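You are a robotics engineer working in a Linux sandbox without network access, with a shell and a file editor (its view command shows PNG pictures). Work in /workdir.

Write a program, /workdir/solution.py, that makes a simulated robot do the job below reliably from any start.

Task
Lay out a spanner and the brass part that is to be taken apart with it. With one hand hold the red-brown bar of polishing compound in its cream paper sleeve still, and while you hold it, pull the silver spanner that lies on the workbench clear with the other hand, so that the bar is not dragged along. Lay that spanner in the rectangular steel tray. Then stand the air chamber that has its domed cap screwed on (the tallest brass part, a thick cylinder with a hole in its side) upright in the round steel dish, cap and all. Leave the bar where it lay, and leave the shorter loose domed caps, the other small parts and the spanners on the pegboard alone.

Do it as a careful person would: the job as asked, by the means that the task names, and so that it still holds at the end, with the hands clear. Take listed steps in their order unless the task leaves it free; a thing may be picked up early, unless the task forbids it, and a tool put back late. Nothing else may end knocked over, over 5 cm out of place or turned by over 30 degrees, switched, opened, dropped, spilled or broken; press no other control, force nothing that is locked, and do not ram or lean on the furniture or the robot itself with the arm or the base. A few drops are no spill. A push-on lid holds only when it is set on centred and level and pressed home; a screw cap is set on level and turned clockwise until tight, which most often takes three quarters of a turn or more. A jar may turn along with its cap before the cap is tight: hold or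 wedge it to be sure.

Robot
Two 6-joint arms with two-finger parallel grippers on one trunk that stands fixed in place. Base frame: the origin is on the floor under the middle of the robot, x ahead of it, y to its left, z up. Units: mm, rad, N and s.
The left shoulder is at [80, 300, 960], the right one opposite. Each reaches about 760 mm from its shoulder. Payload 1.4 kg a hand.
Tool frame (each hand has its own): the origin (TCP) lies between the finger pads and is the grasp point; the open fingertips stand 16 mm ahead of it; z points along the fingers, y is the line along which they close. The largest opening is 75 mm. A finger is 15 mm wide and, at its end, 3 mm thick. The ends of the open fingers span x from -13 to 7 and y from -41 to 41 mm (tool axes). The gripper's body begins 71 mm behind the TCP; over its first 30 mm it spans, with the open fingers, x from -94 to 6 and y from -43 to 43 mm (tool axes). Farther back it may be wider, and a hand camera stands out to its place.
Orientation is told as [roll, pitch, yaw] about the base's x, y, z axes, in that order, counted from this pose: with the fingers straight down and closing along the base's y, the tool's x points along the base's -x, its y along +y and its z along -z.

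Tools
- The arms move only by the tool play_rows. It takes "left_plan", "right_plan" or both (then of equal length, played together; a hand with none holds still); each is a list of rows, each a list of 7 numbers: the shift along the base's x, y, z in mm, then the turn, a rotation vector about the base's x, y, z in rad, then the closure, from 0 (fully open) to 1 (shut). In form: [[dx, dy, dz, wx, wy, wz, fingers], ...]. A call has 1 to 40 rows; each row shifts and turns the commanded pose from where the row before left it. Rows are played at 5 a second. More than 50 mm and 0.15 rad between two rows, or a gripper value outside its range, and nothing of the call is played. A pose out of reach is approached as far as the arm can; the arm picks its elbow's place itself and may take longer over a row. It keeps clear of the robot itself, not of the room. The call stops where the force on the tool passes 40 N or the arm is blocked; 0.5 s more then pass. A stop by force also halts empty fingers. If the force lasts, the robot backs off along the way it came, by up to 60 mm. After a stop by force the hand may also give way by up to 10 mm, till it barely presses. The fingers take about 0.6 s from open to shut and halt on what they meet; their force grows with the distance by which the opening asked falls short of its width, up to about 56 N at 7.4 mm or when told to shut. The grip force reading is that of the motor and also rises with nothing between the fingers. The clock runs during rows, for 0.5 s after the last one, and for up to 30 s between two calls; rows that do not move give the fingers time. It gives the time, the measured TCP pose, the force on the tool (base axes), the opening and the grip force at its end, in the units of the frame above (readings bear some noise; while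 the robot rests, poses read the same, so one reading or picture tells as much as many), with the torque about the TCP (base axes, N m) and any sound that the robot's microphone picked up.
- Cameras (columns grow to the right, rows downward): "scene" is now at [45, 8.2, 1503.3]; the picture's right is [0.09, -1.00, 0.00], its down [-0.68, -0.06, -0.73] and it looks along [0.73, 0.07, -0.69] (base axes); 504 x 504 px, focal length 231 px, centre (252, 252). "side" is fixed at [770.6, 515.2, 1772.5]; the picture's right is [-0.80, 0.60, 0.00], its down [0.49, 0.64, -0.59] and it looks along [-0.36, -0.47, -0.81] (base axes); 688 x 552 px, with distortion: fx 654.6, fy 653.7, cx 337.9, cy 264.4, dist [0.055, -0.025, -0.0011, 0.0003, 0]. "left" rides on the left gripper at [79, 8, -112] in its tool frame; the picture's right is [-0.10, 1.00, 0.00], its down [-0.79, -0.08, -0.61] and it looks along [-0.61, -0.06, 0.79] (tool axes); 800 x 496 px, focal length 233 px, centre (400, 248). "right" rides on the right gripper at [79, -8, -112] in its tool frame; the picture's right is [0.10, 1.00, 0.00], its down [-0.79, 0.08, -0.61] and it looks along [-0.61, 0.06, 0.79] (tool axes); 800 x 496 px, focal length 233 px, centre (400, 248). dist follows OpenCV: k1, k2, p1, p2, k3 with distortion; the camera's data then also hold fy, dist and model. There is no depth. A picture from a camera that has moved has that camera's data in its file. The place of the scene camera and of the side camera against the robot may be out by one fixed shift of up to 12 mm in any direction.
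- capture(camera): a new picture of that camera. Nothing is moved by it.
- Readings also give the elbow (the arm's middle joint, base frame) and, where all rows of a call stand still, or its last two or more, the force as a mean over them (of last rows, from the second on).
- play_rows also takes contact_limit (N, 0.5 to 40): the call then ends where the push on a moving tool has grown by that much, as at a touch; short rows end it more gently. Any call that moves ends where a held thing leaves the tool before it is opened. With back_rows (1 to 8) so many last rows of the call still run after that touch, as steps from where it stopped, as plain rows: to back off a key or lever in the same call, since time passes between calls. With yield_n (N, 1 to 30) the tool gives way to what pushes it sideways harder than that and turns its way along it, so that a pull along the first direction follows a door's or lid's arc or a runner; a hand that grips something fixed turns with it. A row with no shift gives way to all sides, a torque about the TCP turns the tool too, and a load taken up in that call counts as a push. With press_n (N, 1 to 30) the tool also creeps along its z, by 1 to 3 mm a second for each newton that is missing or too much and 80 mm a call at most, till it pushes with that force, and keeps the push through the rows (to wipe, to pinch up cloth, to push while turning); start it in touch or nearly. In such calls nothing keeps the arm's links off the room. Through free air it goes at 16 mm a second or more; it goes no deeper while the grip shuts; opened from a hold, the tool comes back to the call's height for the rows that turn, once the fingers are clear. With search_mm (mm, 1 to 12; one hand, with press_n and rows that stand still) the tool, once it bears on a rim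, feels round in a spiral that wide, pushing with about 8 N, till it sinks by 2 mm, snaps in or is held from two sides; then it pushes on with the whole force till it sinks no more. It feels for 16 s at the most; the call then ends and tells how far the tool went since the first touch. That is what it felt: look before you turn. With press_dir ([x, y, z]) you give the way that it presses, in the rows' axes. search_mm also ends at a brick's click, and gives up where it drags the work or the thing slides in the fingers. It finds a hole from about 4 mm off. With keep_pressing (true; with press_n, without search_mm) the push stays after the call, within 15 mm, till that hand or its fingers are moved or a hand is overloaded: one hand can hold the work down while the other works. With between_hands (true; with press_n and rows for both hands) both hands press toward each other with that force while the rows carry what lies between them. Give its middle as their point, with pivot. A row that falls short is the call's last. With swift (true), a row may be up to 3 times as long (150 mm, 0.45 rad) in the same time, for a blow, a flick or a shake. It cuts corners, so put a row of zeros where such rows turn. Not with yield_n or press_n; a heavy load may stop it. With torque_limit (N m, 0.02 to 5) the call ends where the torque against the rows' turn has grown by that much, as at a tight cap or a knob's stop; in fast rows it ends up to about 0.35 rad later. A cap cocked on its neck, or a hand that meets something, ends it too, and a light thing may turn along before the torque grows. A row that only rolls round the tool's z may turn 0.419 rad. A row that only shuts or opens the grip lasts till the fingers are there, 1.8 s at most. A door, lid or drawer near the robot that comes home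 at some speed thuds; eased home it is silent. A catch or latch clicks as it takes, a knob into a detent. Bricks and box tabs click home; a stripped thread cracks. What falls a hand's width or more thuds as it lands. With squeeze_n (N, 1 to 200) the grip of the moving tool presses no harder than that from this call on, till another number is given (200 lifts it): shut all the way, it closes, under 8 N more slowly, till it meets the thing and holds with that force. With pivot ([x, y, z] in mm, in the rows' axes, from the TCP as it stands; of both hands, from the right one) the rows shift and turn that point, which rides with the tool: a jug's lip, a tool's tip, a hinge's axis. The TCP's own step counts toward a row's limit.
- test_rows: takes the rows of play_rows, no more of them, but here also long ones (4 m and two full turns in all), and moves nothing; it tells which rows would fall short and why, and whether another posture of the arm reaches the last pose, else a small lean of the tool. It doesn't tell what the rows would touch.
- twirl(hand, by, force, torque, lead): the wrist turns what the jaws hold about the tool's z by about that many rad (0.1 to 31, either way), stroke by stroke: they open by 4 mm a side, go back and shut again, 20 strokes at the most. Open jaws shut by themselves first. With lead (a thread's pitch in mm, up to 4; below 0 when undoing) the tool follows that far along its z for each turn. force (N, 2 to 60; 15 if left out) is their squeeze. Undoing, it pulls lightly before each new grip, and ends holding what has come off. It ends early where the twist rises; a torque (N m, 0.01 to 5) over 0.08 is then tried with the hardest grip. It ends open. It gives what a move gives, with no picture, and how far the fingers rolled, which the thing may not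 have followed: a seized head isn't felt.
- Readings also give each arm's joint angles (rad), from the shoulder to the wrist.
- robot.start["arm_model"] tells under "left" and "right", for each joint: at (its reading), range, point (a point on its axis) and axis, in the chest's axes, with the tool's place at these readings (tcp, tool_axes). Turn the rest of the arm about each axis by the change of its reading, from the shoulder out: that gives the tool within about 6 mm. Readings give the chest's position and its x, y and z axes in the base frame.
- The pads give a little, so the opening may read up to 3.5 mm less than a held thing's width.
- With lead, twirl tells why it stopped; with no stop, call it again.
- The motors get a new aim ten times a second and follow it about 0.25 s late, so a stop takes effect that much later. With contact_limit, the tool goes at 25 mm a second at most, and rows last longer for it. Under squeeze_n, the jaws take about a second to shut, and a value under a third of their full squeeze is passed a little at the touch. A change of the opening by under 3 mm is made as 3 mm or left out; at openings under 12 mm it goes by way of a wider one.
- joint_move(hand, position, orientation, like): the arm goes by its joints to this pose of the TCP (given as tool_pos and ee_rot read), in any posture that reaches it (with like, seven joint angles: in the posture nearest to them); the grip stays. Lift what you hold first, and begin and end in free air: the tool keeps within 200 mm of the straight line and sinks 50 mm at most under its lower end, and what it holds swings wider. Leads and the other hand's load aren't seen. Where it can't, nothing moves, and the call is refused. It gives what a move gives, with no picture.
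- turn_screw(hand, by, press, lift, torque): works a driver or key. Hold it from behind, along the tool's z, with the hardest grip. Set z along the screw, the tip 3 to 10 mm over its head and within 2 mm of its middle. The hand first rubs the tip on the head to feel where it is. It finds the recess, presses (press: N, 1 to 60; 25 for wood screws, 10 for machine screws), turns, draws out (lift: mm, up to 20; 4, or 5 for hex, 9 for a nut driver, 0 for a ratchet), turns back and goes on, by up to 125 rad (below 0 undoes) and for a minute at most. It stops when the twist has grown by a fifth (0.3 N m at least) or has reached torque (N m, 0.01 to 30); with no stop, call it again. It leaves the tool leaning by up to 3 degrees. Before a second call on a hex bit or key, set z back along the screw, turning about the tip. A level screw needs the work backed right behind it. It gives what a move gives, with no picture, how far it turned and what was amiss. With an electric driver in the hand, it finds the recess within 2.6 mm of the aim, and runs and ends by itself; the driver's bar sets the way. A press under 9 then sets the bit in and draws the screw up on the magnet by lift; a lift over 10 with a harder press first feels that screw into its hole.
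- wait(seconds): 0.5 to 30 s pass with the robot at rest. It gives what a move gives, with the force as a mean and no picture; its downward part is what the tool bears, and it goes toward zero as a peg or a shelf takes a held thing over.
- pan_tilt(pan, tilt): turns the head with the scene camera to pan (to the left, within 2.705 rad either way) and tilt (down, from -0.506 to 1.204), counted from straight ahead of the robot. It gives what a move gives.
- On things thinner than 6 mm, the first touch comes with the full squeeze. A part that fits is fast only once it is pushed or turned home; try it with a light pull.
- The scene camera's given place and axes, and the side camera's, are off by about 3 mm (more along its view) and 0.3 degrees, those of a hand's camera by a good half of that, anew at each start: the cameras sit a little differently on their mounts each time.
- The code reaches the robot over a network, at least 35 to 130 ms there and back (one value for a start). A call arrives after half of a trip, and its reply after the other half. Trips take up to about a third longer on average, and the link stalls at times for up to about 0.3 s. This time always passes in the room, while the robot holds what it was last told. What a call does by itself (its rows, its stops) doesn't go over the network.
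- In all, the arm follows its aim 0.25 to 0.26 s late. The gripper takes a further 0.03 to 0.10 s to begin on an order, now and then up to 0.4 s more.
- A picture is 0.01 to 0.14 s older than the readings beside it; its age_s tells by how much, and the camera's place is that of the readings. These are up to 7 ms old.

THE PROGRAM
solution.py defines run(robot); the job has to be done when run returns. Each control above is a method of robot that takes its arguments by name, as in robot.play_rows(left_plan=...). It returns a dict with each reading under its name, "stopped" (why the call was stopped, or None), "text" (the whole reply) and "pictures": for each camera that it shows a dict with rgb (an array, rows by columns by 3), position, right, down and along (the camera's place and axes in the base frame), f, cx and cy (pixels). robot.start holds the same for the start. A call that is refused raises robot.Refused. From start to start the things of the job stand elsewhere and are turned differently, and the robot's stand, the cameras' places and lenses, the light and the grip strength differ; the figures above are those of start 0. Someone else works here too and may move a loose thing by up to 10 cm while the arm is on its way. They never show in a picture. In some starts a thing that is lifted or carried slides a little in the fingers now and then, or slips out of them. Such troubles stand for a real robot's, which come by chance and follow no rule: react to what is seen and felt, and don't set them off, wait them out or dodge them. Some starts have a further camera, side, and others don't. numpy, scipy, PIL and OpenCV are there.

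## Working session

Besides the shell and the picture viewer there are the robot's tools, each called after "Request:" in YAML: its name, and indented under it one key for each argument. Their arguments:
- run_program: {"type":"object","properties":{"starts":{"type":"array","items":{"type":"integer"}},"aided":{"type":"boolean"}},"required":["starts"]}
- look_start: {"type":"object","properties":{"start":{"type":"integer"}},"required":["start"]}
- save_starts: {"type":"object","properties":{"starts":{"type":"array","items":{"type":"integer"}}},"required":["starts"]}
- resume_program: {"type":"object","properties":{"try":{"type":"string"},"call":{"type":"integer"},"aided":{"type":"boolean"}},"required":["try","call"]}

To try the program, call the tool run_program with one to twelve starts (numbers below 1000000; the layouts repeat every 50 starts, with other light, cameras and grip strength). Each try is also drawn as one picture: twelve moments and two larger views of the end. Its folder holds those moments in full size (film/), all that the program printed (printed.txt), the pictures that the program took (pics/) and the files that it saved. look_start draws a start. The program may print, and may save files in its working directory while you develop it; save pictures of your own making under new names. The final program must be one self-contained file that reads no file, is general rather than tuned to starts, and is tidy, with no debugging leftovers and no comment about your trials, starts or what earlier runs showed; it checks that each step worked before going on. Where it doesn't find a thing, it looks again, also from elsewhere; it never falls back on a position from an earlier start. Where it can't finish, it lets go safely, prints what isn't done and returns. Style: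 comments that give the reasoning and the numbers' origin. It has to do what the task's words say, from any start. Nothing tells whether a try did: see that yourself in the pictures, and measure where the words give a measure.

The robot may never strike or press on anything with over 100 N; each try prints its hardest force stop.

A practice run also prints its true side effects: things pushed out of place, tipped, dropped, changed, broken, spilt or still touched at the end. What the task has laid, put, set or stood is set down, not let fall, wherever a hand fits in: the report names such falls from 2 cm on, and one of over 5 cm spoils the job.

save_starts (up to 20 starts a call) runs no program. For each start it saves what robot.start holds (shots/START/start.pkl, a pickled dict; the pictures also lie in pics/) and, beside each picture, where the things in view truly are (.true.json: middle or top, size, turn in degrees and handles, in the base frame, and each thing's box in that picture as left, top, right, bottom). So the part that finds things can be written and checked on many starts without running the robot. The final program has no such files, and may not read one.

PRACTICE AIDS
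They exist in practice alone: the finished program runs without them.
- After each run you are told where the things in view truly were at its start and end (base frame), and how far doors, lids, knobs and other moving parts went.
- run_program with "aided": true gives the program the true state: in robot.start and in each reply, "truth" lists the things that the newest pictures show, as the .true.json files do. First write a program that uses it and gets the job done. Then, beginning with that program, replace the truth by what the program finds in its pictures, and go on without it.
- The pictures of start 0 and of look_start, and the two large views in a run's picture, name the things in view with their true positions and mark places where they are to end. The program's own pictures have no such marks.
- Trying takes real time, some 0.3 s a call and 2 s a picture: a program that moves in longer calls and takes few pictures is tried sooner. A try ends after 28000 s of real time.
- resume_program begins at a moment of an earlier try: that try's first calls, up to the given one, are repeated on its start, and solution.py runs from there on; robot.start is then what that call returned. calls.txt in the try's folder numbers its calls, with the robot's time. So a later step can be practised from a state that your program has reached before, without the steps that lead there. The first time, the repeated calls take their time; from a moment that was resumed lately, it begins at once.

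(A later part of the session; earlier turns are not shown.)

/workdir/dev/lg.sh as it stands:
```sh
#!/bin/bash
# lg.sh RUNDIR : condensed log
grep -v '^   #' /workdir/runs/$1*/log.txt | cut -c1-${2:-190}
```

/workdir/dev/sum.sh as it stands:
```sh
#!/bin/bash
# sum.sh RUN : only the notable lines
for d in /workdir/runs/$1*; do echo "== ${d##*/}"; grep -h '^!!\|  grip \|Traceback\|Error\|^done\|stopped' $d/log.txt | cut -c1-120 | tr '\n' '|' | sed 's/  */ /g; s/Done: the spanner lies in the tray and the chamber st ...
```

Request:
run_program:
  starts: [22,24,25,26,27,28]
  aided: true

```text
start 22: the program ran to its end; ended at 221 s after 142 calls; force stops 0; side effects: none; picture: runs/022_start22/film.png
truly, at the start (base frame, mm): bar of polishing compound middle [451.0, 106.0, 893.0], turned -95.0 degrees; 13 mm spanner middle [642.0, -95.0, 884.0], turned 174.0 degrees; parts tray top [475.0, -404.0, 884.0], turned -172.0 degrees; air chamber middle [600.0, 140.0, 901.0], turned -90.0 degrees; dish top [543.0, 296.0, 894.0], turned -145.0 degrees; steel parts tray middle [475.0, -404.0, 891.0], turned -172.0 degrees; steel parts dish middle [543.0, 296.0, 901.0], turned -145.0 degrees; domed cap middle [600.0, 140.0, 942.0], turned -90.0 degrees; threaded pipe nipple middle [688.0, 198.0, 886.0], turned -77.0 degrees; threaded pipe nipple middle [693.0, 186.0, 886.0], turned -77.0 degrees; threaded pipe nipple middle [699.0, 174.0, 886.0], turned -77.0 degrees; threaded pipe nipple middle [702.0, 160.0, 886.0], turned -81.0 degrees; threaded pipe nipple middle [703.0, 147.0, 886.0], turned -81.0 degrees; vent button middle [720.0, -385.0, 912.0], slid to -0.0 (shut 0.0, open 4.0); threaded pipe nipple middle [729.0, 214.0, 886.0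], turned -73.0 degrees; threaded pipe nipple middle [709.0, 135.0, 886.0], turned -79.0 degrees
truly, at the end (base frame, mm): bar of polishing compound middle [451.0, 106.0, 893.0], turned -95.0 degrees; 13 mm spanner middle [475.0, -404.0, 888.0], turned 157.0 degrees; parts tray top [475.0, -403.0, 884.0], turned -173.0 degrees; air chamber middle [549.0, 299.0, 915.0], turned -14.0 degrees; dish top [543.0, 296.0, 894.0], turned -145.0 degrees; domed cap middle [549.0, 299.0, 956.0], turned -14.0 degrees; steel parts dish middle [543.0, 296.0, 901.0], turned -145.0 degrees; steel parts tray middle [475.0, -403.0, 891.0], turned -173.0 degrees; clamp ram middle [740.0, -330.0, 1050.0], slid to 0.0 (shut 0.0, open 32.0); clamp lever middle [760.0, -308.0, 1090.0], turned to 0.0 degrees (shut 0.0, open 90.0); sealing pad middle [740.0, -330.0, 983.0], slid to -0.0 (shut 0.0, open 13.0); hand pump middle [730.0, -430.0, 1003.0], slid to -0.0 (shut 0.0, open 40.0); threaded pipe nipple middle [688.0, 198.0, 886.0], turned -77.0 degrees; vent button middle [720.0, -385.0, 912.0], slid to -0.0 (shut 0.0, open 4.0); threaded pipe nipple middle [693.0, 186.0, 886.0], turned -77.0 degrees; threaded pipe nipple middle [699.0, 174.0, 886.0], turned -77.0 degrees
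truly, parts that move: vent button slides from 0 (shut) to 4 (open) mm: -0 at the start, -0 to -0 on the way, -0 at the end; sealing pad slides from 0 (shut) to 13 (open) mm: -0 at the start, -0 to -0 on the way, -0 at the end; clamp ram slides from 0 (shut) to 32 (open) mm: 0 at the start, 0 to 0 on the way, 0 at the end; hand pump slides from 0 (shut) to 40 (open) mm: -0 at the start, -0 to -0 on the way, -0 at the end; clamp lever turns from 0 (shut) to 90 (open) degrees: 0 at the start, 0 to 0 on the way, 0 at the end; gauge needle turns from 0 (shut) to 275 (open) degrees: -0 at the start, -0 to -0 on the way, -0 at the end
Trying again: the spanner has slipped out.
Done: the spanner lies in the tray and the chamber stands in the dish.

start 24: the program ran to its end; ended at 171 s after 108 calls; force stops 0; side effects: none; picture: runs/022_start24/film.png
truly, at the start (base frame, mm): bar of polishing compound middle [414.0, 145.0, 893.0], turned 103.0 degrees; 13 mm spanner middle [461.0, -32.0, 884.0], turned -89.0 degrees; parts tray top [519.0, -291.0, 884.0], turned 156.0 degrees; air chamber middle [550.0, 190.0, 901.0], turned -90.0 degrees; dish top [485.0, 405.0, 894.0], turned -145.0 degrees; steel parts dish middle [485.0, 405.0, 901.0], turned -145.0 degrees; steel parts tray middle [519.0, -291.0, 891.0], turned 156.0 degrees; domed cap middle [550.0, 190.0, 942.0], turned -90.0 degrees; threaded pipe nipple middle [638.0, 248.0, 886.0], turned -77.0 degrees; threaded pipe nipple middle [643.0, 236.0, 886.0], turned -77.0 degrees; threaded pipe nipple middle [649.0, 224.0, 886.0], turned -77.0 degrees; threaded pipe nipple middle [652.0, 210.0, 886.0], turned -81.0 degrees; threaded pipe nipple middle [653.0, 197.0, 886.0], turned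 -81.0 degrees; tin of wax middle [630.0, -470.0, 891.0], turned -90.0 degrees; lid of the wax tin middle [630.0, -470.0, 900.0], turned -90.0 degrees; vent button middle [670.0, -335.0, 912.0], slid to -0.0 (shut 0.0, open 4.0)
truly, at the end (base frame, mm): bar of polishing compound middle [410.0, 144.0, 893.0], turned 103.0 degrees; 13 mm spanner middle [519.0, -291.0, 888.0], turned 126.0 degrees; parts tray top [519.0, -291.0, 884.0], turned 156.0 degrees; air chamber middle [486.0, 406.0, 915.0], turned -124.0 degrees; dish top [485.0, 405.0, 894.0], turned -145.0 degrees; domed cap middle [486.0, 406.0, 956.0], turned -124.0 degrees; steel parts tray middle [519.0, -291.0, 891.0], turned 156.0 degrees; steel parts dish middle [485.0, 405.0, 901.0], turned -145.0 degrees; clamp ram middle [690.0, -280.0, 1050.0], slid to 0.0 (shut 0.0, open 32.0); hand pump middle [680.0, -380.0, 1003.0], slid to -0.0 (shut 0.0, open 40.0); clamp lever middle [710.0, -258.0, 1090.0], turned to 0.0 degrees (shut 0.0, open 90.0); sealing pad middle [690.0, -280.0, 983.0], slid to -0.0 (shut 0.0, open 13.0); threaded pipe nipple middle [638.0, 248.0, 886.0], turned -77.0 degrees; threaded pipe nipple middle [643.0, 236.0, 886.0], turned -77.0 degrees; vent button middle [670.0, -335.0, 912.0], slid to -0.0 (shut 0.0, open 4.0); threaded pipe nipple middle [649.0, 224.0, 886.0], turned -77.0 degrees
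truly, parts that move: vent button slides from 0 (shut) to 4 (open) mm: -0 at the start, -0 to -0 on the way, -0 at the end; sealing pad slides from 0 (shut) to 13 (open) mm: -0 at the start, -0 to -0 on the way, -0 at the end; hand pump slides from 0 (shut) to 40 (open) mm: -0 at the start, -0 to -0 on the way, -0 at the end; clamp ram slides from 0 (shut) to 32 (open) mm: 0 at the start, 0 to 0 on the way, 0 at the end; clamp lever turns from 0 (shut) to 90 (open) degrees: 0 at the start, 0 to 0 on the way, 0 at the end
Done: the spanner lies in the tray and the chamber stands in the dish.

start 25: the program ran to its end; ended at 214 s after 135 calls; force stops 0; side effects: none; picture: runs/022_start25/film.png
truly, at the start (base frame, mm): bar of polishing compound middle [394.0, 173.0, 893.0], turned -139.0 degrees; 13 mm spanner middle [532.0, -32.0, 884.0], turned -29.0 degrees; parts tray top [538.0, -225.0, 884.0], turned -172.0 degrees; air chamber middle [550.0, 240.0, 901.0], turned -90.0 degrees; dish top [470.0, 423.0, 894.0], turned 71.0 degrees; steel parts dish middle [470.0, 423.0, 901.0], turned 71.0 degrees; steel parts tray middle [538.0, -225.0, 891.0], turned -172.0 degrees; domed cap middle [550.0, 240.0, 942.0], turned -90.0 degrees; threaded pipe nipple middle [638.0, 298.0, 886.0], turned -77.0 degrees; threaded pipe nipple middle [643.0, 286.0, 886.0], turned -77.0 degrees; threaded pipe nipple middle [649.0, 274.0, 886.0], turned -77.0 degrees; tin of wax middle [630.0, -420.0, 891.0], turned -90.0 degrees; lid of the wax tin middle [630.0, -420.0, 900.0], turned -90.0 degrees; threaded pipe nipple middle [652.0, 260.0, 886.0], turned -81.0 degrees; threaded pipe nipple middle [653.0, 247.0, 886.0], turned -81.0 degrees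; threaded pipe nipple middle [659.0, 235.0, 886.0], turned -79.0 degrees
truly, at the end (base frame, mm): bar of polishing compound middle [394.0, 173.0, 893.0], turned -139.0 degrees; 13 mm spanner middle [546.0, -223.0, 888.0], turned 38.0 degrees; parts tray top [545.0, -221.0, 884.0], turned -173.0 degrees; air chamber middle [465.0, 452.0, 915.0], turned 79.0 degrees; dish top [458.0, 449.0, 894.0], turned 65.0 degrees; domed cap middle [465.0, 452.0, 956.0], turned 80.0 degrees; steel parts tray middle [545.0, -221.0, 891.0], turned -173.0 degrees; steel parts dish middle [458.0, 449.0, 901.0], turned 65.0 degrees; hand pump middle [680.0, -330.0, 1003.0], slid to -0.0 (shut 0.0, open 40.0); clamp ram middle [690.0, -230.0, 1050.0], slid to 0.0 (shut 0.0, open 32.0); sealing pad middle [690.0, -230.0, 983.0], slid to -0.0 (shut 0.0, open 13.0); clamp lever middle [710.0, -208.0, 1090.0], turned to 0.0 degrees (shut 0.0, open 90.0); vent button middle [670.0, -285.0, 912.0], slid to -0.0 (shut 0.0, open 4.0); lid of the wax tin middle [630.0, -420.0, 900.0], turned -90.0 degrees; threaded pipe nipple middle [638.0, 298.0, 886.0], turned -77.0 degrees; tin of wax middle [630.0, -420.0, 891.0], turned -90.0 degrees
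truly, parts that move: vent button slides from 0 (shut) to 4 (open) mm: -0 at the start, -0 to -0 on the way, -0 at the end; hand pump slides from 0 (shut) to 40 (open) mm: -0 at the start, -0 to -0 on the way, -0 at the end; sealing pad slides from 0 (shut) to 13 (open) mm: -0 at the start, -0 to -0 on the way, -0 at the end; clamp ram slides from 0 (shut) to 32 (open) mm: 0 at the start, 0 to 0 on the way, 0 at the end; clamp lever turns from 0 (shut) to 90 (open) degrees: 0 at the start, 0 to 0 on the way, 0 at the end; gauge needle turns from 0 (shut) to 275 (open) degrees: -0 at the start, -0 to -0 on the way, -0 at the end
Trying again: the chamber has slipped out.
Done: the spanner lies in the tray and the chamber stands in the dish.

start 26: the program ran to its end; ended at 178 s after 114 calls; force stops 0; side effects: none; picture: runs/022_start26/film.png
truly, at the start (base frame, mm): bar of polishing compound middle [516.0, 49.0, 893.0], turned -69.0 degrees; 13 mm spanner middle [428.0, -45.0, 884.0], turned -86.0 degrees; parts tray top [448.0, -329.0, 884.0], turned 116.0 degrees; air chamber middle [500.0, 140.0, 901.0], turned -90.0 degrees; dish top [375.0, 289.0, 894.0], turned -77.0 degrees; steel parts dish middle [375.0, 289.0, 901.0], turned -77.0 degrees; domed cap middle [500.0, 140.0, 942.0], turned -90.0 degrees; steel parts tray middle [448.0, -329.0, 891.0], turned 116.0 degrees; threaded pipe nipple middle [588.0, 198.0, 886.0], turned -77.0 degrees; threaded pipe nipple middle [593.0, 186.0, 886.0], turned -77.0 degrees; threaded pipe nipple middle [599.0, 174.0, 886.0], turned -77.0 degrees; lid of the wax tin middle [580.0, -520.0, 900.0], turned -90.0 degrees; threaded pipe nipple middle [602.0, 160.0, 886.0], turned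 -81.0 degrees; tin of wax middle [580.0, -520.0, 891.0], turned -90.0 degrees; threaded pipe nipple middle [603.0, 147.0, 886.0], turned -81.0 degrees; threaded pipe nipple middle [629.0, 214.0, 886.0], turned -73.0 degrees
truly, at the end (base frame, mm): bar of polishing compound middle [513.0, 47.0, 893.0], turned -68.0 degrees; 13 mm spanner middle [448.0, -333.0, 888.0], turned -95.0 degrees; parts tray top [446.0, -331.0, 884.0], turned 115.0 degrees; air chamber middle [377.0, 291.0, 915.0], turned 31.0 degrees; dish top [375.0, 289.0, 894.0], turned -77.0 degrees; domed cap middle [377.0, 291.0, 956.0], turned 31.0 degrees; steel parts tray middle [446.0, -331.0, 891.0], turned 115.0 degrees; steel parts dish middle [375.0, 289.0, 901.0], turned -77.0 degrees; clamp ram middle [640.0, -330.0, 1050.0], slid to 0.0 (shut 0.0, open 32.0); clamp lever middle [660.0, -308.0, 1090.0], turned to 0.0 degrees (shut 0.0, open 90.0); sealing pad middle [640.0, -330.0, 983.0], slid to -0.0 (shut 0.0, open 13.0); hand pump middle [630.0, -430.0, 1003.0], slid to -0.0 (shut 0.0, open 40.0); vent button middle [620.0, -385.0, 912.0], slid to -0.0 (shut 0.0, open 4.0); threaded pipe nipple middle [588.0, 198.0, 886.0], turned -77.0 degrees; threaded pipe nipple middle [593.0, 186.0, 886.0], turned -77.0 degrees; threaded pipe nipple middle [599.0, 174.0, 886.0], turned -77.0 degrees
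truly, parts that move: hand pump slides from 0 (shut) to 40 (open) mm: -0 at the start, -0 to -0 on the way, -0 at the end; vent button slides from 0 (shut) to 4 (open) mm: -0 at the start, -0 to -0 on the way, -0 at the end; clamp ram slides from 0 (shut) to 32 (open) mm: 0 at the start, 0 to 0 on the way, 0 at the end; sealing pad slides from 0 (shut) to 13 (open) mm: -0 at the start, -0 to -0 on the way, -0 at the end; clamp lever turns from 0 (shut) to 90 (open) degrees: 0 at the start, 0 to 0 on the way, 0 at the end; bristles of the tube brush slides from 0 (shut) to 3 (open) mm: -0 at the start, -0 to -0 on the way, -0 at the end
Done: the spanner lies in the tray and the chamber stands in the dish.

start 27: the program ran to its end; ended at 214 s after 133 calls; force stops 0; side effects: none; picture: runs/022_start27/film.png
truly, at the start (base frame, mm): bar of polishing compound middle [483.0, 166.0, 893.0], turned -28.0 degrees; 13 mm spanner middle [578.0, -50.0, 884.0], turned 162.0 degrees; parts tray top [528.0, -193.0, 884.0], turned -22.0 degrees; air chamber middle [600.0, 240.0, 901.0], turned -90.0 degrees; dish top [558.0, 463.0, 894.0], turned 20.0 degrees; steel parts tray middle [528.0, -193.0, 891.0], turned -22.0 degrees; steel parts dish middle [558.0, 463.0, 901.0], turned 20.0 degrees; domed cap middle [600.0, 240.0, 942.0], turned -90.0 degrees; threaded pipe nipple middle [688.0, 298.0, 886.0], turned -77.0 degrees; threaded pipe nipple middle [693.0, 286.0, 886.0], turned -77.0 degrees; tin of wax middle [680.0, -420.0, 891.0], turned -90.0 degrees; threaded pipe nipple middle [699.0, 274.0, 886.0], turned -77.0 degrees; lid of the wax tin middle [680.0, -420.0, 900.0], turned -90.0 degrees; threaded pipe nipple middle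 [702.0, 260.0, 886.0], turned -81.0 degrees; threaded pipe nipple middle [703.0, 247.0, 886.0], turned -81.0 degrees; threaded pipe nipple middle [709.0, 235.0, 886.0], turned -79.0 degrees
truly, at the end (base frame, mm): bar of polishing compound middle [483.0, 166.0, 893.0], turned -28.0 degrees; 13 mm spanner middle [532.0, -194.0, 888.0], turned -173.0 degrees; parts tray top [529.0, -194.0, 884.0], turned -22.0 degrees; air chamber middle [562.0, 467.0, 915.0], turned -46.0 degrees; dish top [558.0, 463.0, 894.0], turned 20.0 degrees; steel parts tray middle [529.0, -194.0, 891.0], turned -22.0 degrees; domed cap middle [562.0, 467.0, 956.0], turned -46.0 degrees; steel parts dish middle [558.0, 463.0, 901.0], turned 20.0 degrees; hand pump middle [730.0, -330.0, 1003.0], slid to -0.0 (shut 0.0, open 40.0); clamp ram middle [740.0, -230.0, 1050.0], slid to 0.0 (shut 0.0, open 32.0); threaded pipe nipple middle [688.0, 298.0, 886.0], turned -77.0 degrees; sealing pad middle [740.0, -230.0, 983.0], slid to -0.0 (shut 0.0, open 13.0); threaded pipe nipple middle [693.0, 286.0, 886.0], turned -77.0 degrees; clamp lever middle [760.0, -208.0, 1090.0], turned to 0.0 degrees (shut 0.0, open 90.0); lid of the wax tin middle [680.0, -420.0, 900.0], turned -90.0 degrees; threaded pipe nipple middle [699.0, 274.0, 886.0], turned -77.0 degrees
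truly, parts that move: vent button slides from 0 (shut) to 4 (open) mm: -0 at the start, -0 to -0 on the way, -0 at the end; hand pump slides from 0 (shut) to 40 (open) mm: -0 at the start, -0 to -0 on the way, -0 at the end; sealing pad slides from 0 (shut) to 13 (open) mm: -0 at the start, -0 to -0 on the way, -0 at the end; clamp ram slides from 0 (shut) to 32 (open) mm: 0 at the start, 0 to 0 on the way, 0 at the end; bristles of the tube brush slides from 0 (shut) to 3 (open) mm: -0 at the start, -0 to -0 on the way, -0 at the end; clamp lever turns from 0 (shut) to 90 (open) degrees: 0 at the start, 0 to 0 on the way, 0 at the end
Trying again: the spanner has slipped out.
Done: the spanner lies in the tray and the chamber stands in the dish.

start 28: the program ran to its end; ended at 173 s after 107 calls; force stops 0; side effects: none; picture: runs/022_start28/film.png
truly, at the start (base frame, mm): bar of polishing compound middle [437.0, 75.0, 893.0], turned 72.0 degrees; 13 mm spanner middle [520.0, -82.0, 884.0], turned 27.0 degrees; parts tray top [503.0, -346.0, 884.0], turned 7.0 degrees; air chamber middle [600.0, 190.0, 901.0], turned -90.0 degrees; dish top [530.0, 444.0, 894.0], turned -42.0 degrees; steel parts tray middle [503.0, -346.0, 891.0], turned 7.0 degrees; steel parts dish middle [530.0, 444.0, 901.0], turned -42.0 degrees; domed cap middle [600.0, 190.0, 942.0], turned -90.0 degrees; threaded pipe nipple middle [688.0, 248.0, 886.0], turned -77.0 degrees; threaded pipe nipple middle [693.0, 236.0, 886.0], turned -77.0 degrees; threaded pipe nipple middle [699.0, 224.0, 886.0], turned -77.0 degrees; threaded pipe nipple middle [702.0, 210.0, 886.0], turned -81.0 degrees; threaded pipe nipple middle [703.0, 197.0, 886.0], turned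 -81.0 degrees; tin of wax middle [680.0, -470.0, 891.0], turned -90.0 degrees; lid of the wax tin middle [680.0, -470.0, 900.0], turned -90.0 degrees; vent button middle [720.0, -335.0, 912.0], slid to -0.0 (shut 0.0, open 4.0)
truly, at the end (base frame, mm): bar of polishing compound middle [433.0, 76.0, 893.0], turned 72.0 degrees; 13 mm spanner middle [503.0, -346.0, 888.0], turned 38.0 degrees; parts tray top [503.0, -345.0, 884.0], turned 8.0 degrees; air chamber middle [528.0, 445.0, 915.0], turned -14.0 degrees; dish top [530.0, 444.0, 894.0], turned -42.0 degrees; domed cap middle [528.0, 445.0, 956.0], turned -14.0 degrees; steel parts tray middle [503.0, -345.0, 891.0], turned 8.0 degrees; steel parts dish middle [530.0, 444.0, 901.0], turned -42.0 degrees; clamp ram middle [740.0, -280.0, 1050.0], slid to 0.0 (shut 0.0, open 32.0); hand pump middle [730.0, -380.0, 1003.0], slid to -0.0 (shut 0.0, open 40.0); sealing pad middle [740.0, -280.0, 983.0], slid to -0.0 (shut 0.0, open 13.0); clamp lever middle [760.0, -258.0, 1090.0], turned to 0.0 degrees (shut 0.0, open 90.0); threaded pipe nipple middle [688.0, 248.0, 886.0], turned -77.0 degrees; threaded pipe nipple middle [693.0, 236.0, 886.0], turned -77.0 degrees; vent button middle [720.0, -335.0, 912.0], slid to -0.0 (shut 0.0, open 4.0); threaded pipe nipple middle [699.0, 224.0, 886.0], turned -77.0 degrees
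truly, parts that move: vent button slides from 0 (shut) to 4 (open) mm: -0 at the start, -0 to -0 on the way, -0 at the end; sealing pad slides from 0 (shut) to 13 (open) mm: -0 at the start, -0 to -0 on the way, -0 at the end; hand pump slides from 0 (shut) to 40 (open) mm: -0 at the start, -0 to -0 on the way, -0 at the end; clamp ram slides from 0 (shut) to 32 (open) mm: 0 at the start, 0 to 0 on the way, 0 at the end; clamp lever turns from 0 (shut) to 90 (open) degrees: 0 at the start, 0 to 0 on the way, 0 at the end; gauge needle turns from 0 (shut) to 275 (open) degrees: -0 at the start, -0 to -0 on the way, -0 at the end; cleaner timer turns from 0 (shut) to 270 (open) degrees: 0 at the start, 0 to 0 on the way, 0 at the end
Done: the spanner lies in the tray and the chamber stands in the dish.
```

```bash
cd /workdir; dev/sum.sh 022; dev/lg.sh 022_start25 170 | sed -n '14,200p'
```

```text
== 022_start22
 grip u24 z17 yaw-0 tilt0 pitch30| grip u4 z16 yaw-172 tilt0 pitch48| #44 r n12 d[ 0. -120. 0.] -> [ 653.1 -132.3 897.7] F[-0.3 -0.2 0.2] op0.0 g0 stopped in row 4 (right hand): th|!! Trying again: the spanner has slipped out.| grip u4 z16 yaw180 tilt0 pitch48| grip u6 z27 yaw-30 tilt0 pitch40|!! OK.|done 391s 360MB gaps {}|
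== 022_start24
 grip u0 z17 yaw180 tilt0 pitch20| grip u4 z17 yaw180 tilt0 pitch24| grip u5 z28 yaw15 tilt0 pitch30|!! OK.|done 296s 347MB gaps {}|
== 022_start25
 grip u0 z17 yaw180 tilt0 pitch10| grip u4 z17 yaw8 tilt0 pitch40| grip u3 z28 yaw-60 tilt0 pitch30| #92 l n20 d[-76.8 180.6 23.2] -> [472.4 410. 980.3] F[-0.8 0.5 1.4] op0.0 g38 stopped in row 20 (left hand): the |!! Trying again: the chamber has slipped out.| grip u3 z59 yaw-60 tilt0 pitch40|!! OK.|done 346s 365MB gaps {}|
== 022_start26
 grip u-24 z17 yaw-0 tilt0 pitch20| grip u19 z17 yaw180 tilt0 pitch40| grip u1 z28 yaw-75 tilt0 pitch30|!! OK.|done 316s 343MB gaps {}|
== 022_start27
 grip u0 z17 yaw-0 tilt0 pitch20| grip u4 z17 yaw-172 tilt0 pitch40| #45 r n9 d[-83.1 -34.4 0. ] -> [520. -74.9 913.3] F[0.6 1.9 0.4] op0.0 g46 stopped in row 7 (right hand): the held|!! Trying again: the spanner has slipped out.| grip u4 z17 yaw180 tilt0 pitch32| grip u7 z27 yaw-0 tilt0 pitch40|!! OK.|done 389s 357MB gaps {}|
== 022_start28
 grip u0 z21 yaw180 tilt6 pitch20| grip u4 z17 yaw-0 tilt0 pitch16| grip u7 z27 yaw-0 tilt0 pitch40|!! OK.|done 289s 348MB gaps {}|
  grip u0 z17 yaw180 tilt0 pitch10
  47s travel left [390.1 165.3 961.7]
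  view #13 l m0.74 [ 1.7  5.1 -5.8] [ 0.2  3.1 -3.5]
  look bar [398.9 172.1 880. ] y-139 t0 edge 0.66 col 1.00 free 1.00 true [394. 173. 893.] y-139 t0
  descended to +23.4 (until 24), off line 0.5
  view #17 l m0.72 [ 2.4  5.2 -5.3] [ 0.2  3.2 -3.5]
  look bar [399.4 172.  880. ] y-139 t0 edge 0.59 col 0.77 free 1.00 true [394. 173. 893.] y-139 t0
  descended to -3.8 (until -12), off line 0.8
  gripped 35.9
  68s take right spanner 2390
  grip u4 z17 yaw8 tilt0 pitch40
  71s travel right [511.9 -26.4 948.4]
  view #27 r m0.68 [-1.6  2.8  2.7] [ 0.2 -2.4 -0.9]
  look spanner [535.6 -33.7 880. ] y-30 t0 edge 0.45 col 0.61 free 1.00 true [532. -32. 884.] y-29 t1
  descended to +20.3 (until 24), off line 0.7
  view #31 r m0.50 [-0.   3.3  2.4] [ 0.2 -2.5 -0.7]
  look spanner [536.8 -33.7 880. ] y-29 t0 edge 0.44 col 0.48 free 1.00 true [532. -32. 884.] y-29 t1
  descended to -0.6 (until -12), off line 2.7
  gripped 12.5
  98s pull_clear right
 114s put right
  view #45 r m0.72 [-3.6  2.   4.2] [ 0.5 -2.3 -0.7] load spanner [ 575.7 -114.2  923. ] y-21 t1 sc 0.46 slip [-3.4  1.   3.6] 2 true [ 576. -112.  927.] y-20 t1
 116s travel right [ 538.9 -227.5  950.5]
  view #47 r m0.58 [-1.5 -1.6  5.6] [ 0.3 -1.8 -1. ] load spanner [ 543.1 -228.8  940.1] y36 t2 sc 0.47 slip [-2.6  0.1  4.7] 2 true [ 541. -227.  944.] y37 t2
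  look tray [ 539.3 -226.6  880. ] y8 t0 edge 0.68 col 1.00 free 0.65 true [ 538. -225.  891.] y-172 t0
  descended to +31.1 (until 30), off line 0.9
  view #52 r m0.48 [-0.5 -5.4  6.6] [ 0.4 -1.8 -1. ] load spanner [ 540.4 -228.8  917.3] y38 t4 sc 0.47 slip [-4.4  0.6  4.7] -2 true [ 538. -224.  918.] y39 t2
  look tray [ 540.2 -228.8  880. ] y8 t0 edge 0.67 col 1.00 free 0.83 true [ 538. -225.  891.] y-172 t0
  descended to +2.0 (until -15), off line 8.2
  view #61 r m0.32 [-0.5 -5.4  6.6] [ 0.4 -1.8 -1. ] load spanner [ 548.9 -227.   886.1] y38 t3 sc 0.14 slip [-4.4  0.6  4.7] -2 true [ 547. -223.  888.] y38 t1
  view #66 r m0.52 [-1.7 -2.7  5.7] [ 0.4 -1.9 -0.9]
  look spanner [ 547.7 -224.9  884. ] y38 t0 edge 0.45 col 0.91 free 0.87 true [ 546. -223.  888.] y38 t1
 179s travel right [ 430. -300. 1100.]
 184s release_bar 
 188s travel left [ 430.  300. 1100.]
 190s find 
 190s travel left [ 430.  300. 1100.]
 190s travel right [ 430. -300. 1100.]
  view #73 l m0.76 [ 4.1  0.1 -7. ] [ 1.9  2.9 -3.2]
  view #74 r m0.78 [ 0.1 -0.7  4.4] [ 0.7 -2.3 -0.8]
  found bar [398.4 172.7 880. ] y-139 t0 edge 0.59 score 0.59 true [394. 173. 893.] y-139 t0
  found tray [ 547.2 -221.3  880. ] y7 t0 edge 0.61 score 0.60 true [ 545. -221.  891.] y-173 t0
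  found dish [477.3 420.9 880. ] y0 t0 edge 0.44 score 0.40 true [470. 423. 901.] y71 t0
  found chamber [554.4 238.2 880. ] y0 t0 edge 0.38 score 0.32 true [550. 240. 901.] y-90 t0
 196s take left chamber 597
  grip u3 z28 yaw-60 tilt0 pitch30
 199s travel left [541.  261.3 994.9]
  view #77 l m0.54 [ 9.  -4.4 -6.2] [ 1.2  1.  -3.1]
  look chamber [554.  238.3 880. ] y0 t0 edge 0.49 col 0.26 free 1.00 true [550. 240. 901.] y-90 t0
  descended to +24.3 (until 24), off line 0.2
  view #83 l m0.42 [ 7.4  0.6 -5.4] [ 1.3  1.4 -3. ]
  look chamber [553.5 238.7 880. ] y0 t0 edge 0.55 col 0.25 free 1.00 true [550. 240. 901.] y-90 t0
  descended to -2.9 (until 0), off line 2.6
  gripped 29.9
 222s put left
  view #91 l m0.43 [ 9.5 -0.1 -6.2] [ 1.   1.2 -3.2] load chamber [549.6 239.3 930.8] y8 t1 sc 0.38 slip [ 1.6 -2.3 -1.4] 0 true [545. 239. 952.] y-91 t1
 225s travel left [475.  421.6 979.6]
!! Trying again: the chamber has slipped out.
 234s recover chamber the chamber has slip
 238s release_bar 
 238s find 
 238s travel left [ 430.  300. 1100.]
 240s travel right [ 430. -300. 1100.]
  view #97 l m0.75 [ 5.   2.3 -6.4] [ 1.7  2.9 -3.1]
  view #98 r m0.79 [-0.2 -1.2  4.7] [ 0.7 -2.4 -1. ]
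  found bar [398.5 173.  880. ] y-139 t0 edge 0.62 score 0.61 true [394. 173. 893.] y-139 t0
  found tray [ 547.3 -221.3  880. ] y7 t0 edge 0.62 score 0.61 true [ 545. -221.  891.] y-173 t0
  found dish [464.1 450.7 880. ] y0 t0 edge 0.46 score 0.41 true [458. 449. 901.] y65 t0
  found chamber [485.5 359.6 880. ] y0 t0 edge 0.39 score 0.33 true [483. 362. 901.] y20 t0
 254s take left chamber 2686
  grip u3 z59 yaw-60 tilt0 pitch40
 259s travel left [ 468.6  389.  1024. ]
  view #101 l m0.59 [10.7 -7.8 -3.9] [ 0.4  0.1 -2.6]
  look chamber [488.8 360.2 880. ] y0 t0 edge 0.28 col 0.41 free 1.00 true [483. 362. 901.] y20 t0
  descended to +22.1 (until 24), off line 1.0
  view #107 l m0.66 [ 9.7 -5.8 -3.4] [ 0.2  0.4 -2.4]
  look chamber [488.5 359.1 880. ] y0 t0 edge 0.31 col 0.32 free 0.84 true [483. 362. 901.] y20 t0
  descended to +0.2 (until 0), off line 1.0
  gripped 27.0
 289s put left
  view #115 l m0.61 [10.6 -7.1 -4.4] [ 0.5  0.3 -2.4] load chamber [481.7 358.7 929.6] y-9 t1 sc 0.45 slip [ 1.8 -2.3 -3.1] 0 true [477. 360. 950.] y20 t1
 293s travel left [ 465.1  453.  1010.9]
  view #117 l m0.73 [ 6.2 -4.4 -7.7] [ 1.7  2.1 -3. ] load chamber [459.1 453.4 944.5] y-2 t4 sc 0.44 slip [ 1.2 -2.  -1. ] -0 true [456. 454. 965.] y79 t4
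  look dish [462.2 448.8 880. ] y0 t0 edge 0.55 col 1.00 free 0.67 true [458. 449. 901.] y65 t0
  descended to +40.4 (until 40), off line 0.5
  view #120 l m0.74 [ 6.3 -3.2 -8.5] [ 1.9  2.1 -2.6] load chamber [461.4 450.8 934. ] y-45 t1 sc 0.43 slip [ 1.2 -1.9 -1.5] 0 true [457. 452. 954.] y80 t0
  look dish [462.5 448.4 880. ] y0 t0 edge 0.49 col 0.93 free 0.67 true [458. 449. 901.] y65 t0
  descended to -0.1 (until -15), off line 7.7
  view #129 l m0.65 [ 7.1 -2.2 -7.7] [ 1.8  2.1 -2.4] load chamber [471.3 452.5 894.8] y-141 t1 sc 0.42 slip [ 2.2 -1.9 -2.5] 1 true [465. 452. 915.] y80 t0
  view #134 l m0.76 [ 6.5 -4.2 -8.2] [ 1.7  1.9 -2.6]
  look chamber [471.2 450.1 894. ] y0 t0 edge 0.39 col 0.58 free 1.00 true [465. 452. 915.] y79 t0
 344s travel left [ 430.  300. 1100.]
 346s release_bar 
!! Done: the spanner lies in the tray and the chamber stands in the dish.
done 346s 365MB gaps {}
```

Request:
run_program:
  starts: [29,212,217,200,201,202]
  aided: true

```text
start 29: the program ran to its end; ended at 228 s after 144 calls; force stops 0; side effects: none; picture: runs/023_start29/film.png
truly, at the start (base frame, mm): bar of polishing compound middle [486.0, 114.0, 893.0], turned -89.0 degrees; 13 mm spanner middle [581.0, -66.0, 884.0], turned 49.0 degrees; parts tray top [473.0, -291.0, 884.0], turned 1.0 degrees; air chamber middle [600.0, 240.0, 901.0], turned -90.0 degrees; dish top [495.0, 348.0, 894.0], turned 5.0 degrees; steel parts tray middle [473.0, -291.0, 891.0], turned 1.0 degrees; steel parts dish middle [495.0, 348.0, 901.0], turned 5.0 degrees; domed cap middle [600.0, 240.0, 942.0], turned -90.0 degrees; threaded pipe nipple middle [688.0, 298.0, 886.0], turned -77.0 degrees; threaded pipe nipple middle [693.0, 286.0, 886.0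], turned -77.0 degrees; tin of wax middle [680.0, -420.0, 891.0], turned -90.0 degrees; lid of the wax tin middle [680.0, -420.0, 900.0], turned -90.0 degrees; threaded pipe nipple middle [699.0, 274.0, 886.0], turned -77.0 degrees; threaded pipe nipple middle [702.0, 260.0, 886.0], turned -81.0 degrees; threaded pipe nipple middle [703.0, 247.0, 886.0], turned -81.0 degrees; threaded pipe nipple middle [709.0, 235.0, 886.0], turned -79.0 degrees
truly, at the end (base frame, mm): bar of polishing compound middle [482.0, 113.0, 893.0], turned -89.0 degrees; 13 mm spanner middle [477.0, -291.0, 888.0], turned -28.0 degrees; parts tray top [476.0, -291.0, 884.0], turned 2.0 degrees; air chamber middle [499.0, 344.0, 915.0], turned -150.0 degrees; dish top [495.0, 348.0, 894.0], turned 5.0 degrees; domed cap middle [499.0, 344.0, 956.0], turned -150.0 degrees; steel parts dish middle [495.0, 348.0, 901.0], turned 5.0 degrees; steel parts tray middle [476.0, -291.0, 891.0], turned 2.0 degrees; hand pump middle [730.0, -330.0, 1003.0], slid to -0.0 (shut 0.0, open 40.0); clamp ram middle [740.0, -230.0, 1050.0], slid to 0.0 (shut 0.0, open 32.0); threaded pipe nipple middle [688.0, 298.0, 886.0], turned -77.0 degrees; threaded pipe nipple middle [693.0, 286.0, 886.0], turned -77.0 degrees; threaded pipe nipple middle [699.0, 274.0, 886.0], turned -77.0 degrees; sealing pad middle [740.0, -230.0, 983.0], slid to -0.0 (shut 0.0, open 13.0); clamp lever middle [760.0, -208.0, 1090.0], turned to 0.0 degrees (shut 0.0, open 90.0); threaded pipe nipple middle [702.0, 260.0, 886.0], turned -81.0 degrees
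truly, parts that move: vent button slides from 0 (shut) to 4 (open) mm: -0 at the start, -0 to -0 on the way, -0 at the end; hand pump slides from 0 (shut) to 40 (open) mm: -0 at the start, -0 to -0 on the way, -0 at the end; sealing pad slides from 0 (shut) to 13 (open) mm: -0 at the start, -0 to -0 on the way, -0 at the end; clamp ram slides from 0 (shut) to 32 (open) mm: 0 at the start, 0 to 0 on the way, 0 at the end; bristles of the tube brush slides from 0 (shut) to 3 (open) mm: -0 at the start, -0 to -0 on the way, -0 at the end; clamp lever turns from 0 (shut) to 90 (open) degrees: 0 at the start, 0 to 0 on the way, 0 at the end
Trying again: the fingers missed the spanner.
Trying again: the spanner has not come to rest.
Done: the spanner lies in the tray and the chamber stands in the dish.

start 212: the program ran to its end; ended at 248 s after 154 calls; force stops 0; side effects: none; picture: runs/023_start212/film.png
truly, at the start (base frame, mm): bar of polishing compound middle [598.0, -90.0, 893.0], turned 72.0 degrees; 13 mm spanner middle [467.0, -22.0, 884.0], turned -96.0 degrees; parts tray top [611.0, -304.0, 884.0], turned 180.0 degrees; air chamber middle [600.0, 140.0, 901.0], turned -90.0 degrees; dish top [522.0, 295.0, 894.0], turned 31.0 degrees; steel parts dish middle [522.0, 295.0, 901.0], turned 31.0 degrees; steel parts tray middle [611.0, -304.0, 891.0], turned 180.0 degrees; domed cap middle [600.0, 140.0, 942.0], turned -90.0 degrees; threaded pipe nipple middle [688.0, 198.0, 886.0], turned -77.0 degrees; threaded pipe nipple middle [693.0, 186.0, 886.0], turned -77.0 degrees; threaded pipe nipple middle [699.0, 174.0, 886.0], turned -77.0 degrees; threaded pipe nipple middle [702.0, 160.0, 886.0], turned -81.0 degrees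; vent button middle [720.0, -385.0, 912.0], slid to -0.0 (shut 0.0, open 4.0); threaded pipe nipple middle [703.0, 147.0, 886.0], turned -81.0 degrees; threaded pipe nipple middle [729.0, 214.0, 886.0], turned -73.0 degrees; tin of wax middle [680.0, -520.0, 891.0], turned -90.0 degrees
truly, at the end (base frame, mm): bar of polishing compound middle [601.0, -88.0, 893.0], turned 72.0 degrees; 13 mm spanner middle [612.0, -302.0, 888.0], turned 150.0 degrees; parts tray top [611.0, -303.0, 884.0], turned 179.0 degrees; air chamber middle [526.0, 291.0, 915.0], turned -150.0 degrees; dish top [522.0, 295.0, 894.0], turned 31.0 degrees; domed cap middle [526.0, 291.0, 956.0], turned -150.0 degrees; steel parts dish middle [522.0, 295.0, 901.0], turned 31.0 degrees; steel parts tray middle [611.0, -303.0, 891.0], turned 179.0 degrees; clamp ram middle [740.0, -330.0, 1050.0], slid to 0.0 (shut 0.0, open 32.0); clamp lever middle [760.0, -308.0, 1090.0], turned to 0.0 degrees (shut 0.0, open 90.0); sealing pad middle [740.0, -330.0, 983.0], slid to -0.0 (shut 0.0, open 13.0); threaded pipe nipple middle [688.0, 198.0, 886.0], turned -77.0 degrees; hand pump middle [730.0, -430.0, 1003.0], slid to -0.0 (shut 0.0, open 40.0); threaded pipe nipple middle [693.0, 186.0, 886.0], turned -77.0 degrees; threaded pipe nipple middle [699.0, 174.0, 886.0], turned -77.0 degrees; vent button middle [720.0, -385.0, 912.0], slid to -0.0 (shut 0.0, open 4.0)
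truly, parts that move: vent button slides from 0 (shut) to 4 (open) mm: -0 at the start, -0 to -0 on the way, -0 at the end; sealing pad slides from 0 (shut) to 13 (open) mm: -0 at the start, -0 to -0 on the way, -0 at the end; clamp ram slides from 0 (shut) to 32 (open) mm: 0 at the start, 0 to 0 on the way, 0 at the end; hand pump slides from 0 (shut) to 40 (open) mm: -0 at the start, -0 to -0 on the way, -0 at the end; clamp lever turns from 0 (shut) to 90 (open) degrees: 0 at the start, 0 to 0 on the way, 0 at the end; gauge needle turns from 0 (shut) to 275 (open) degrees: -0 at the start, -0 to -0 on the way, -0 at the end
Done: the spanner lies in the tray and the chamber stands in the dish.

start 217: the program ran to its end; ended at 235 s after 145 calls; force stops 0; side effects: none; picture: runs/023_start217/film.png
truly, at the start (base frame, mm): bar of polishing compound middle [597.0, -46.0, 893.0], turned -140.0 degrees; 13 mm spanner middle [401.0, -12.0, 884.0], turned 120.0 degrees; parts tray top [596.0, -205.0, 884.0], turned -155.0 degrees; air chamber middle [550.0, 140.0, 901.0], turned -90.0 degrees; dish top [417.0, 291.0, 894.0], turned -1.0 degrees; steel parts dish middle [417.0, 291.0, 901.0], turned -1.0 degrees; steel parts tray middle [596.0, -205.0, 891.0], turned -155.0 degrees; vent button middle [670.0, -385.0, 912.0], slid to -0.0 (shut 0.0, open 4.0); tin of wax middle [630.0, -520.0, 891.0], turned -90.0 degrees; lid of the wax tin middle [630.0, -520.0, 900.0], turned -90.0 degrees; parts scale tare button middle [404.0, 795.0, 899.0], slid to -0.0 (shut 0.0, open 2.0); sealing pad middle [690.0, -330.0, 983.0], slid to -0.0 (shut 0.0, open 13.0); hand pump middle [680.0, -430.0, 1003.0], slid to -0.0 (shut 0.0,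 open 40.0); clamp ram middle [690.0, -330.0, 1050.0], slid to 0.0 (shut 0.0, open 32.0)
truly, at the end (base frame, mm): bar of polishing compound middle [594.0, -42.0, 893.0], turned -140.0 degrees; 13 mm spanner middle [599.0, -204.0, 888.0], turned -5.0 degrees; parts tray top [598.0, -205.0, 884.0], turned -155.0 degrees; air chamber middle [419.0, 291.0, 915.0], turned -45.0 degrees; dish top [417.0, 291.0, 894.0], turned -1.0 degrees; domed cap middle [419.0, 291.0, 956.0], turned -45.0 degrees; steel parts dish middle [417.0, 291.0, 901.0], turned -1.0 degrees; clamp ram middle [690.0, -330.0, 1050.0], slid to 0.0 (shut 0.0, open 32.0); clamp lever middle [710.0, -308.0, 1090.0], turned to 0.0 degrees (shut 0.0, open 90.0); sealing pad middle [690.0, -330.0, 983.0], slid to -0.0 (shut 0.0, open 13.0); steel parts tray middle [598.0, -205.0, 891.0], turned -155.0 degrees; hand pump middle [680.0, -430.0, 1003.0], slid to -0.0 (shut 0.0, open 40.0); threaded pipe nipple middle [638.0, 198.0, 886.0], turned -77.0 degrees; threaded pipe nipple middle [643.0, 186.0, 886.0], turned -77.0 degrees; vent button middle [670.0, -385.0, 912.0], slid to -0.0 (shut 0.0, open 4.0); threaded pipe nipple middle [649.0, 174.0, 886.0], turned -77.0 degrees
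truly, parts that move: vent button slides from 0 (shut) to 4 (open) mm: -0 at the start, -0 to -0 on the way, -0 at the end; parts scale tare button slides from 0 (shut) to 2 (open) mm: -0 at the start, -0 to -0 on the way, -0 at the end; sealing pad slides from 0 (shut) to 13 (open) mm: -0 at the start, -0 to -0 on the way, -0 at the end; hand pump slides from 0 (shut) to 40 (open) mm: -0 at the start, -0 to -0 on the way, -0 at the end; clamp ram slides from 0 (shut) to 32 (open) mm: 0 at the start, 0 to 0 on the way, 0 at the end; clamp lever turns from 0 (shut) to 90 (open) degrees: 0 at the start, 0 to 0 on the way, 0 at the end
Done: the spanner lies in the tray and the chamber stands in the dish.

start 200: the program ran to its end; ended at 185 s after 118 calls; force stops 0; side effects: none; picture: runs/023_start200/film.png
truly, at the start (base frame, mm): bar of polishing compound middle [562.0, 51.0, 893.0], turned -15.0 degrees; 13 mm spanner middle [625.0, -85.0, 884.0], turned 137.0 degrees; parts tray top [620.0, -289.0, 884.0], turned -106.0 degrees; air chamber middle [600.0, 190.0, 901.0], turned -90.0 degrees; dish top [499.0, 359.0, 894.0], turned -149.0 degrees; steel parts dish middle [499.0, 359.0, 901.0], turned -149.0 degrees; steel parts tray middle [620.0, -289.0, 891.0], turned -106.0 degrees; domed cap middle [600.0, 190.0, 942.0], turned -90.0 degrees; threaded pipe nipple middle [688.0, 248.0, 886.0], turned -77.0 degrees; threaded pipe nipple middle [693.0, 236.0, 886.0], turned -77.0 degrees; threaded pipe nipple middle [699.0, 224.0, 886.0], turned -77.0 degrees; threaded pipe nipple middle [702.0, 210.0, 886.0], turned -81.0 degrees; threaded pipe nipple middle [703.0, 197.0, 886.0], turned -81.0 degrees; tin of wax middle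 [680.0, -470.0, 891.0], turned -90.0 degrees; lid of the wax tin middle [680.0, -470.0, 900.0], turned -90.0 degrees; threaded pipe nipple middle [709.0, 185.0, 886.0], turned -79.0 degrees
truly, at the end (base frame, mm): bar of polishing compound middle [562.0, 47.0, 893.0], turned -16.0 degrees; 13 mm spanner middle [619.0, -290.0, 888.0], turned -136.0 degrees; parts tray top [619.0, -289.0, 884.0], turned -106.0 degrees; air chamber middle [499.0, 361.0, 915.0], turned -170.0 degrees; dish top [499.0, 359.0, 894.0], turned -149.0 degrees; domed cap middle [499.0, 361.0, 956.0], turned -170.0 degrees; steel parts dish middle [499.0, 359.0, 901.0], turned -149.0 degrees; steel parts tray middle [619.0, -289.0, 891.0], turned -106.0 degrees; clamp ram middle [740.0, -280.0, 1050.0], slid to 0.0 (shut 0.0, open 32.0); hand pump middle [730.0, -380.0, 1003.0], slid to -0.0 (shut 0.0, open 40.0); clamp lever middle [760.0, -258.0, 1090.0], turned to 0.0 degrees (shut 0.0, open 90.0); sealing pad middle [740.0, -280.0, 983.0], slid to -0.0 (shut 0.0, open 13.0); threaded pipe nipple middle [688.0, 248.0, 886.0], turned -77.0 degrees; threaded pipe nipple middle [693.0, 236.0, 886.0], turned -77.0 degrees; vent button middle [720.0, -335.0, 912.0], slid to -0.0 (shut 0.0, open 4.0); threaded pipe nipple middle [699.0, 224.0, 886.0], turned -77.0 degrees
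truly, parts that move: vent button slides from 0 (shut) to 4 (open) mm: -0 at the start, -0 to -0 on the way, -0 at the end; sealing pad slides from 0 (shut) to 13 (open) mm: -0 at the start, -0 to -0 on the way, -0 at the end; hand pump slides from 0 (shut) to 40 (open) mm: -0 at the start, -0 to -0 on the way, -0 at the end; clamp ram slides from 0 (shut) to 32 (open) mm: 0 at the start, 0 to 0 on the way, 0 at the end; clamp lever turns from 0 (shut) to 90 (open) degrees: 0 at the start, 0 to 0 on the way, 0 at the end
Done: the spanner lies in the tray and the chamber stands in the dish.

start 201: the program ran to its end; ended at 363 s after 214 calls; force stops 0; side effects: none; picture: runs/023_start201/film.png
truly, at the start (base frame, mm): bar of polishing compound middle [508.0, 139.0, 893.0], turned 168.0 degrees; 13 mm spanner middle [387.0, -8.0, 884.0], turned 86.0 degrees; parts tray top [526.0, -232.0, 884.0], turned 85.0 degrees; air chamber middle [550.0, 240.0, 901.0], turned -90.0 degrees; dish top [439.0, 421.0, 894.0], turned -98.0 degrees; steel parts dish middle [439.0, 421.0, 901.0], turned -98.0 degrees; steel parts tray middle [526.0, -232.0, 891.0], turned 85.0 degrees; domed cap middle [550.0, 240.0, 942.0], turned -90.0 degrees; threaded pipe nipple middle [638.0, 298.0, 886.0], turned -77.0 degrees; threaded pipe nipple middle [643.0, 286.0, 886.0], turned -77.0 degrees; threaded pipe nipple middle [649.0, 274.0, 886.0], turned -77.0 degrees; threaded pipe nipple middle [652.0, 260.0, 886.0], turned -81.0 degrees; tin of wax middle [630.0, -420.0, 891.0], turned -90.0 degrees; lid of the wax tin middle [630.0, -420.0, 900.0], turned -90.0 degrees; threaded pipe nipple middle [653.0, 247.0, 886.0], turned -81.0 degrees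; threaded pipe nipple middle [659.0, 235.0, 886.0], turned -79.0 degrees
truly, at the end (base frame, mm): bar of polishing compound middle [508.0, 139.0, 893.0], turned 168.0 degrees; 13 mm spanner middle [526.0, -232.0, 888.0], turned 55.0 degrees; parts tray top [526.0, -232.0, 884.0], turned 84.0 degrees; air chamber middle [442.0, 423.0, 915.0], turned 55.0 degrees; dish top [439.0, 421.0, 894.0], turned -98.0 degrees; domed cap middle [442.0, 423.0, 956.0], turned 55.0 degrees; steel parts dish middle [439.0, 421.0, 901.0], turned -98.0 degrees; steel parts tray middle [526.0, -232.0, 891.0], turned 84.0 degrees; hand pump middle [680.0, -330.0, 1003.0], slid to -0.0 (shut 0.0, open 40.0); clamp ram middle [690.0, -230.0, 1050.0], slid to 0.0 (shut 0.0, open 32.0); sealing pad middle [690.0, -230.0, 983.0], slid to -0.0 (shut 0.0, open 13.0); clamp lever middle [710.0, -208.0, 1090.0], turned to 0.0 degrees (shut 0.0, open 90.0); vent button middle [670.0, -285.0, 912.0], slid to -0.0 (shut 0.0, open 4.0); threaded pipe nipple middle [638.0, 298.0, 886.0], turned -77.0 degrees; lid of the wax tin middle [630.0, -420.0, 900.0], turned -90.0 degrees; threaded pipe nipple middle [643.0, 286.0, 886.0], turned -77.0 degrees
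truly, parts that move: vent button slides from 0 (shut) to 4 (open) mm: -0 at the start, -0 to -0 on the way, -0 at the end; hand pump slides from 0 (shut) to 40 (open) mm: -0 at the start, -0 to -0 on the way, -0 at the end; sealing pad slides from 0 (shut) to 13 (open) mm: -0 at the start, -0 to -0 on the way, -0 at the end; clamp ram slides from 0 (shut) to 32 (open) mm: 0 at the start, 0 to 0 on the way, 0 at the end; clamp lever turns from 0 (shut) to 90 (open) degrees: 0 at the start, 0 to 0 on the way, 0 at the end
Trying again: the chamber has slipped out.
Trying again: the chamber has moved.
Trying again: the chamber has slipped out.
Done: the spanner lies in the tray and the chamber stands in the dish.

start 202: the program ran to its end; ended at 166 s after 103 calls; force stops 0; side effects: none; picture: runs/023_start202/film.png
truly, at the start (base frame, mm): bar of polishing compound middle [584.0, 38.0, 893.0], turned -114.0 degrees; 13 mm spanner middle [416.0, -35.0, 884.0], turned -25.0 degrees; parts tray top [432.0, -268.0, 884.0], turned 134.0 degrees; air chamber middle [550.0, 240.0, 901.0], turned -90.0 degrees; dish top [484.0, 459.0, 894.0], turned 11.0 degrees; steel parts tray middle [432.0, -268.0, 891.0], turned 134.0 degrees; steel parts dish middle [484.0, 459.0, 901.0], turned 11.0 degrees; domed cap middle [550.0, 240.0, 942.0], turned -90.0 degrees; threaded pipe nipple middle [638.0, 298.0, 886.0], turned -77.0 degrees; threaded pipe nipple middle [643.0, 286.0, 886.0], turned -77.0 degrees; threaded pipe nipple middle [649.0, 274.0, 886.0], turned -77.0 degrees; threaded pipe nipple middle [652.0, 260.0, 886.0], turned -81.0 degrees; threaded pipe nipple middle [653.0, 247.0, 886.0], turned -81.0 degrees; threaded pipe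 nipple middle [659.0, 235.0, 886.0], turned -79.0 degrees; threaded pipe nipple middle [660.0, 222.0, 886.0], turned -80.0 degrees; threaded pipe nipple middle [662.0, 209.0, 886.0], turned -79.0 degrees
truly, at the end (base frame, mm): bar of polishing compound middle [586.0, 37.0, 893.0], turned -114.0 degrees; 13 mm spanner middle [438.0, -267.0, 888.0], turned -16.0 degrees; parts tray top [437.0, -267.0, 884.0], turned 135.0 degrees; air chamber middle [486.0, 461.0, 915.0], turned -30.0 degrees; dish top [484.0, 459.0, 894.0], turned 11.0 degrees; domed cap middle [486.0, 461.0, 956.0], turned -30.0 degrees; steel parts tray middle [437.0, -267.0, 891.0], turned 135.0 degrees; steel parts dish middle [484.0, 459.0, 901.0], turned 11.0 degrees; hand pump middle [680.0, -330.0, 1003.0], slid to -0.0 (shut 0.0, open 40.0); clamp ram middle [690.0, -230.0, 1050.0], slid to 0.0 (shut 0.0, open 32.0); clamp lever middle [710.0, -208.0, 1090.0], turned to 0.0 degrees (shut 0.0, open 90.0); sealing pad middle [690.0, -230.0, 983.0], slid to -0.0 (shut 0.0, open 13.0); threaded pipe nipple middle [638.0, 298.0, 886.0], turned -77.0 degrees; threaded pipe nipple middle [643.0, 286.0, 886.0], turned -77.0 degrees; threaded pipe nipple middle [649.0, 274.0, 886.0], turned -77.0 degrees; threaded pipe nipple middle [652.0, 260.0, 886.0], turned -81.0 degrees
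truly, parts that move: vent button slides from 0 (shut) to 4 (open) mm: -0 at the start, -0 to -0 on the way, -0 at the end; sealing pad slides from 0 (shut) to 13 (open) mm: -0 at the start, -0 to -0 on the way, -0 at the end; hand pump slides from 0 (shut) to 40 (open) mm: -0 at the start, -0 to -0 on the way, -0 at the end; clamp ram slides from 0 (shut) to 32 (open) mm: 0 at the start, 0 to 0 on the way, 0 at the end; clamp lever turns from 0 (shut) to 90 (open) degrees: 0 at the start, 0 to 0 on the way, 0 at the end
Done: the spanner lies in the tray and the chamber stands in the dish.
```

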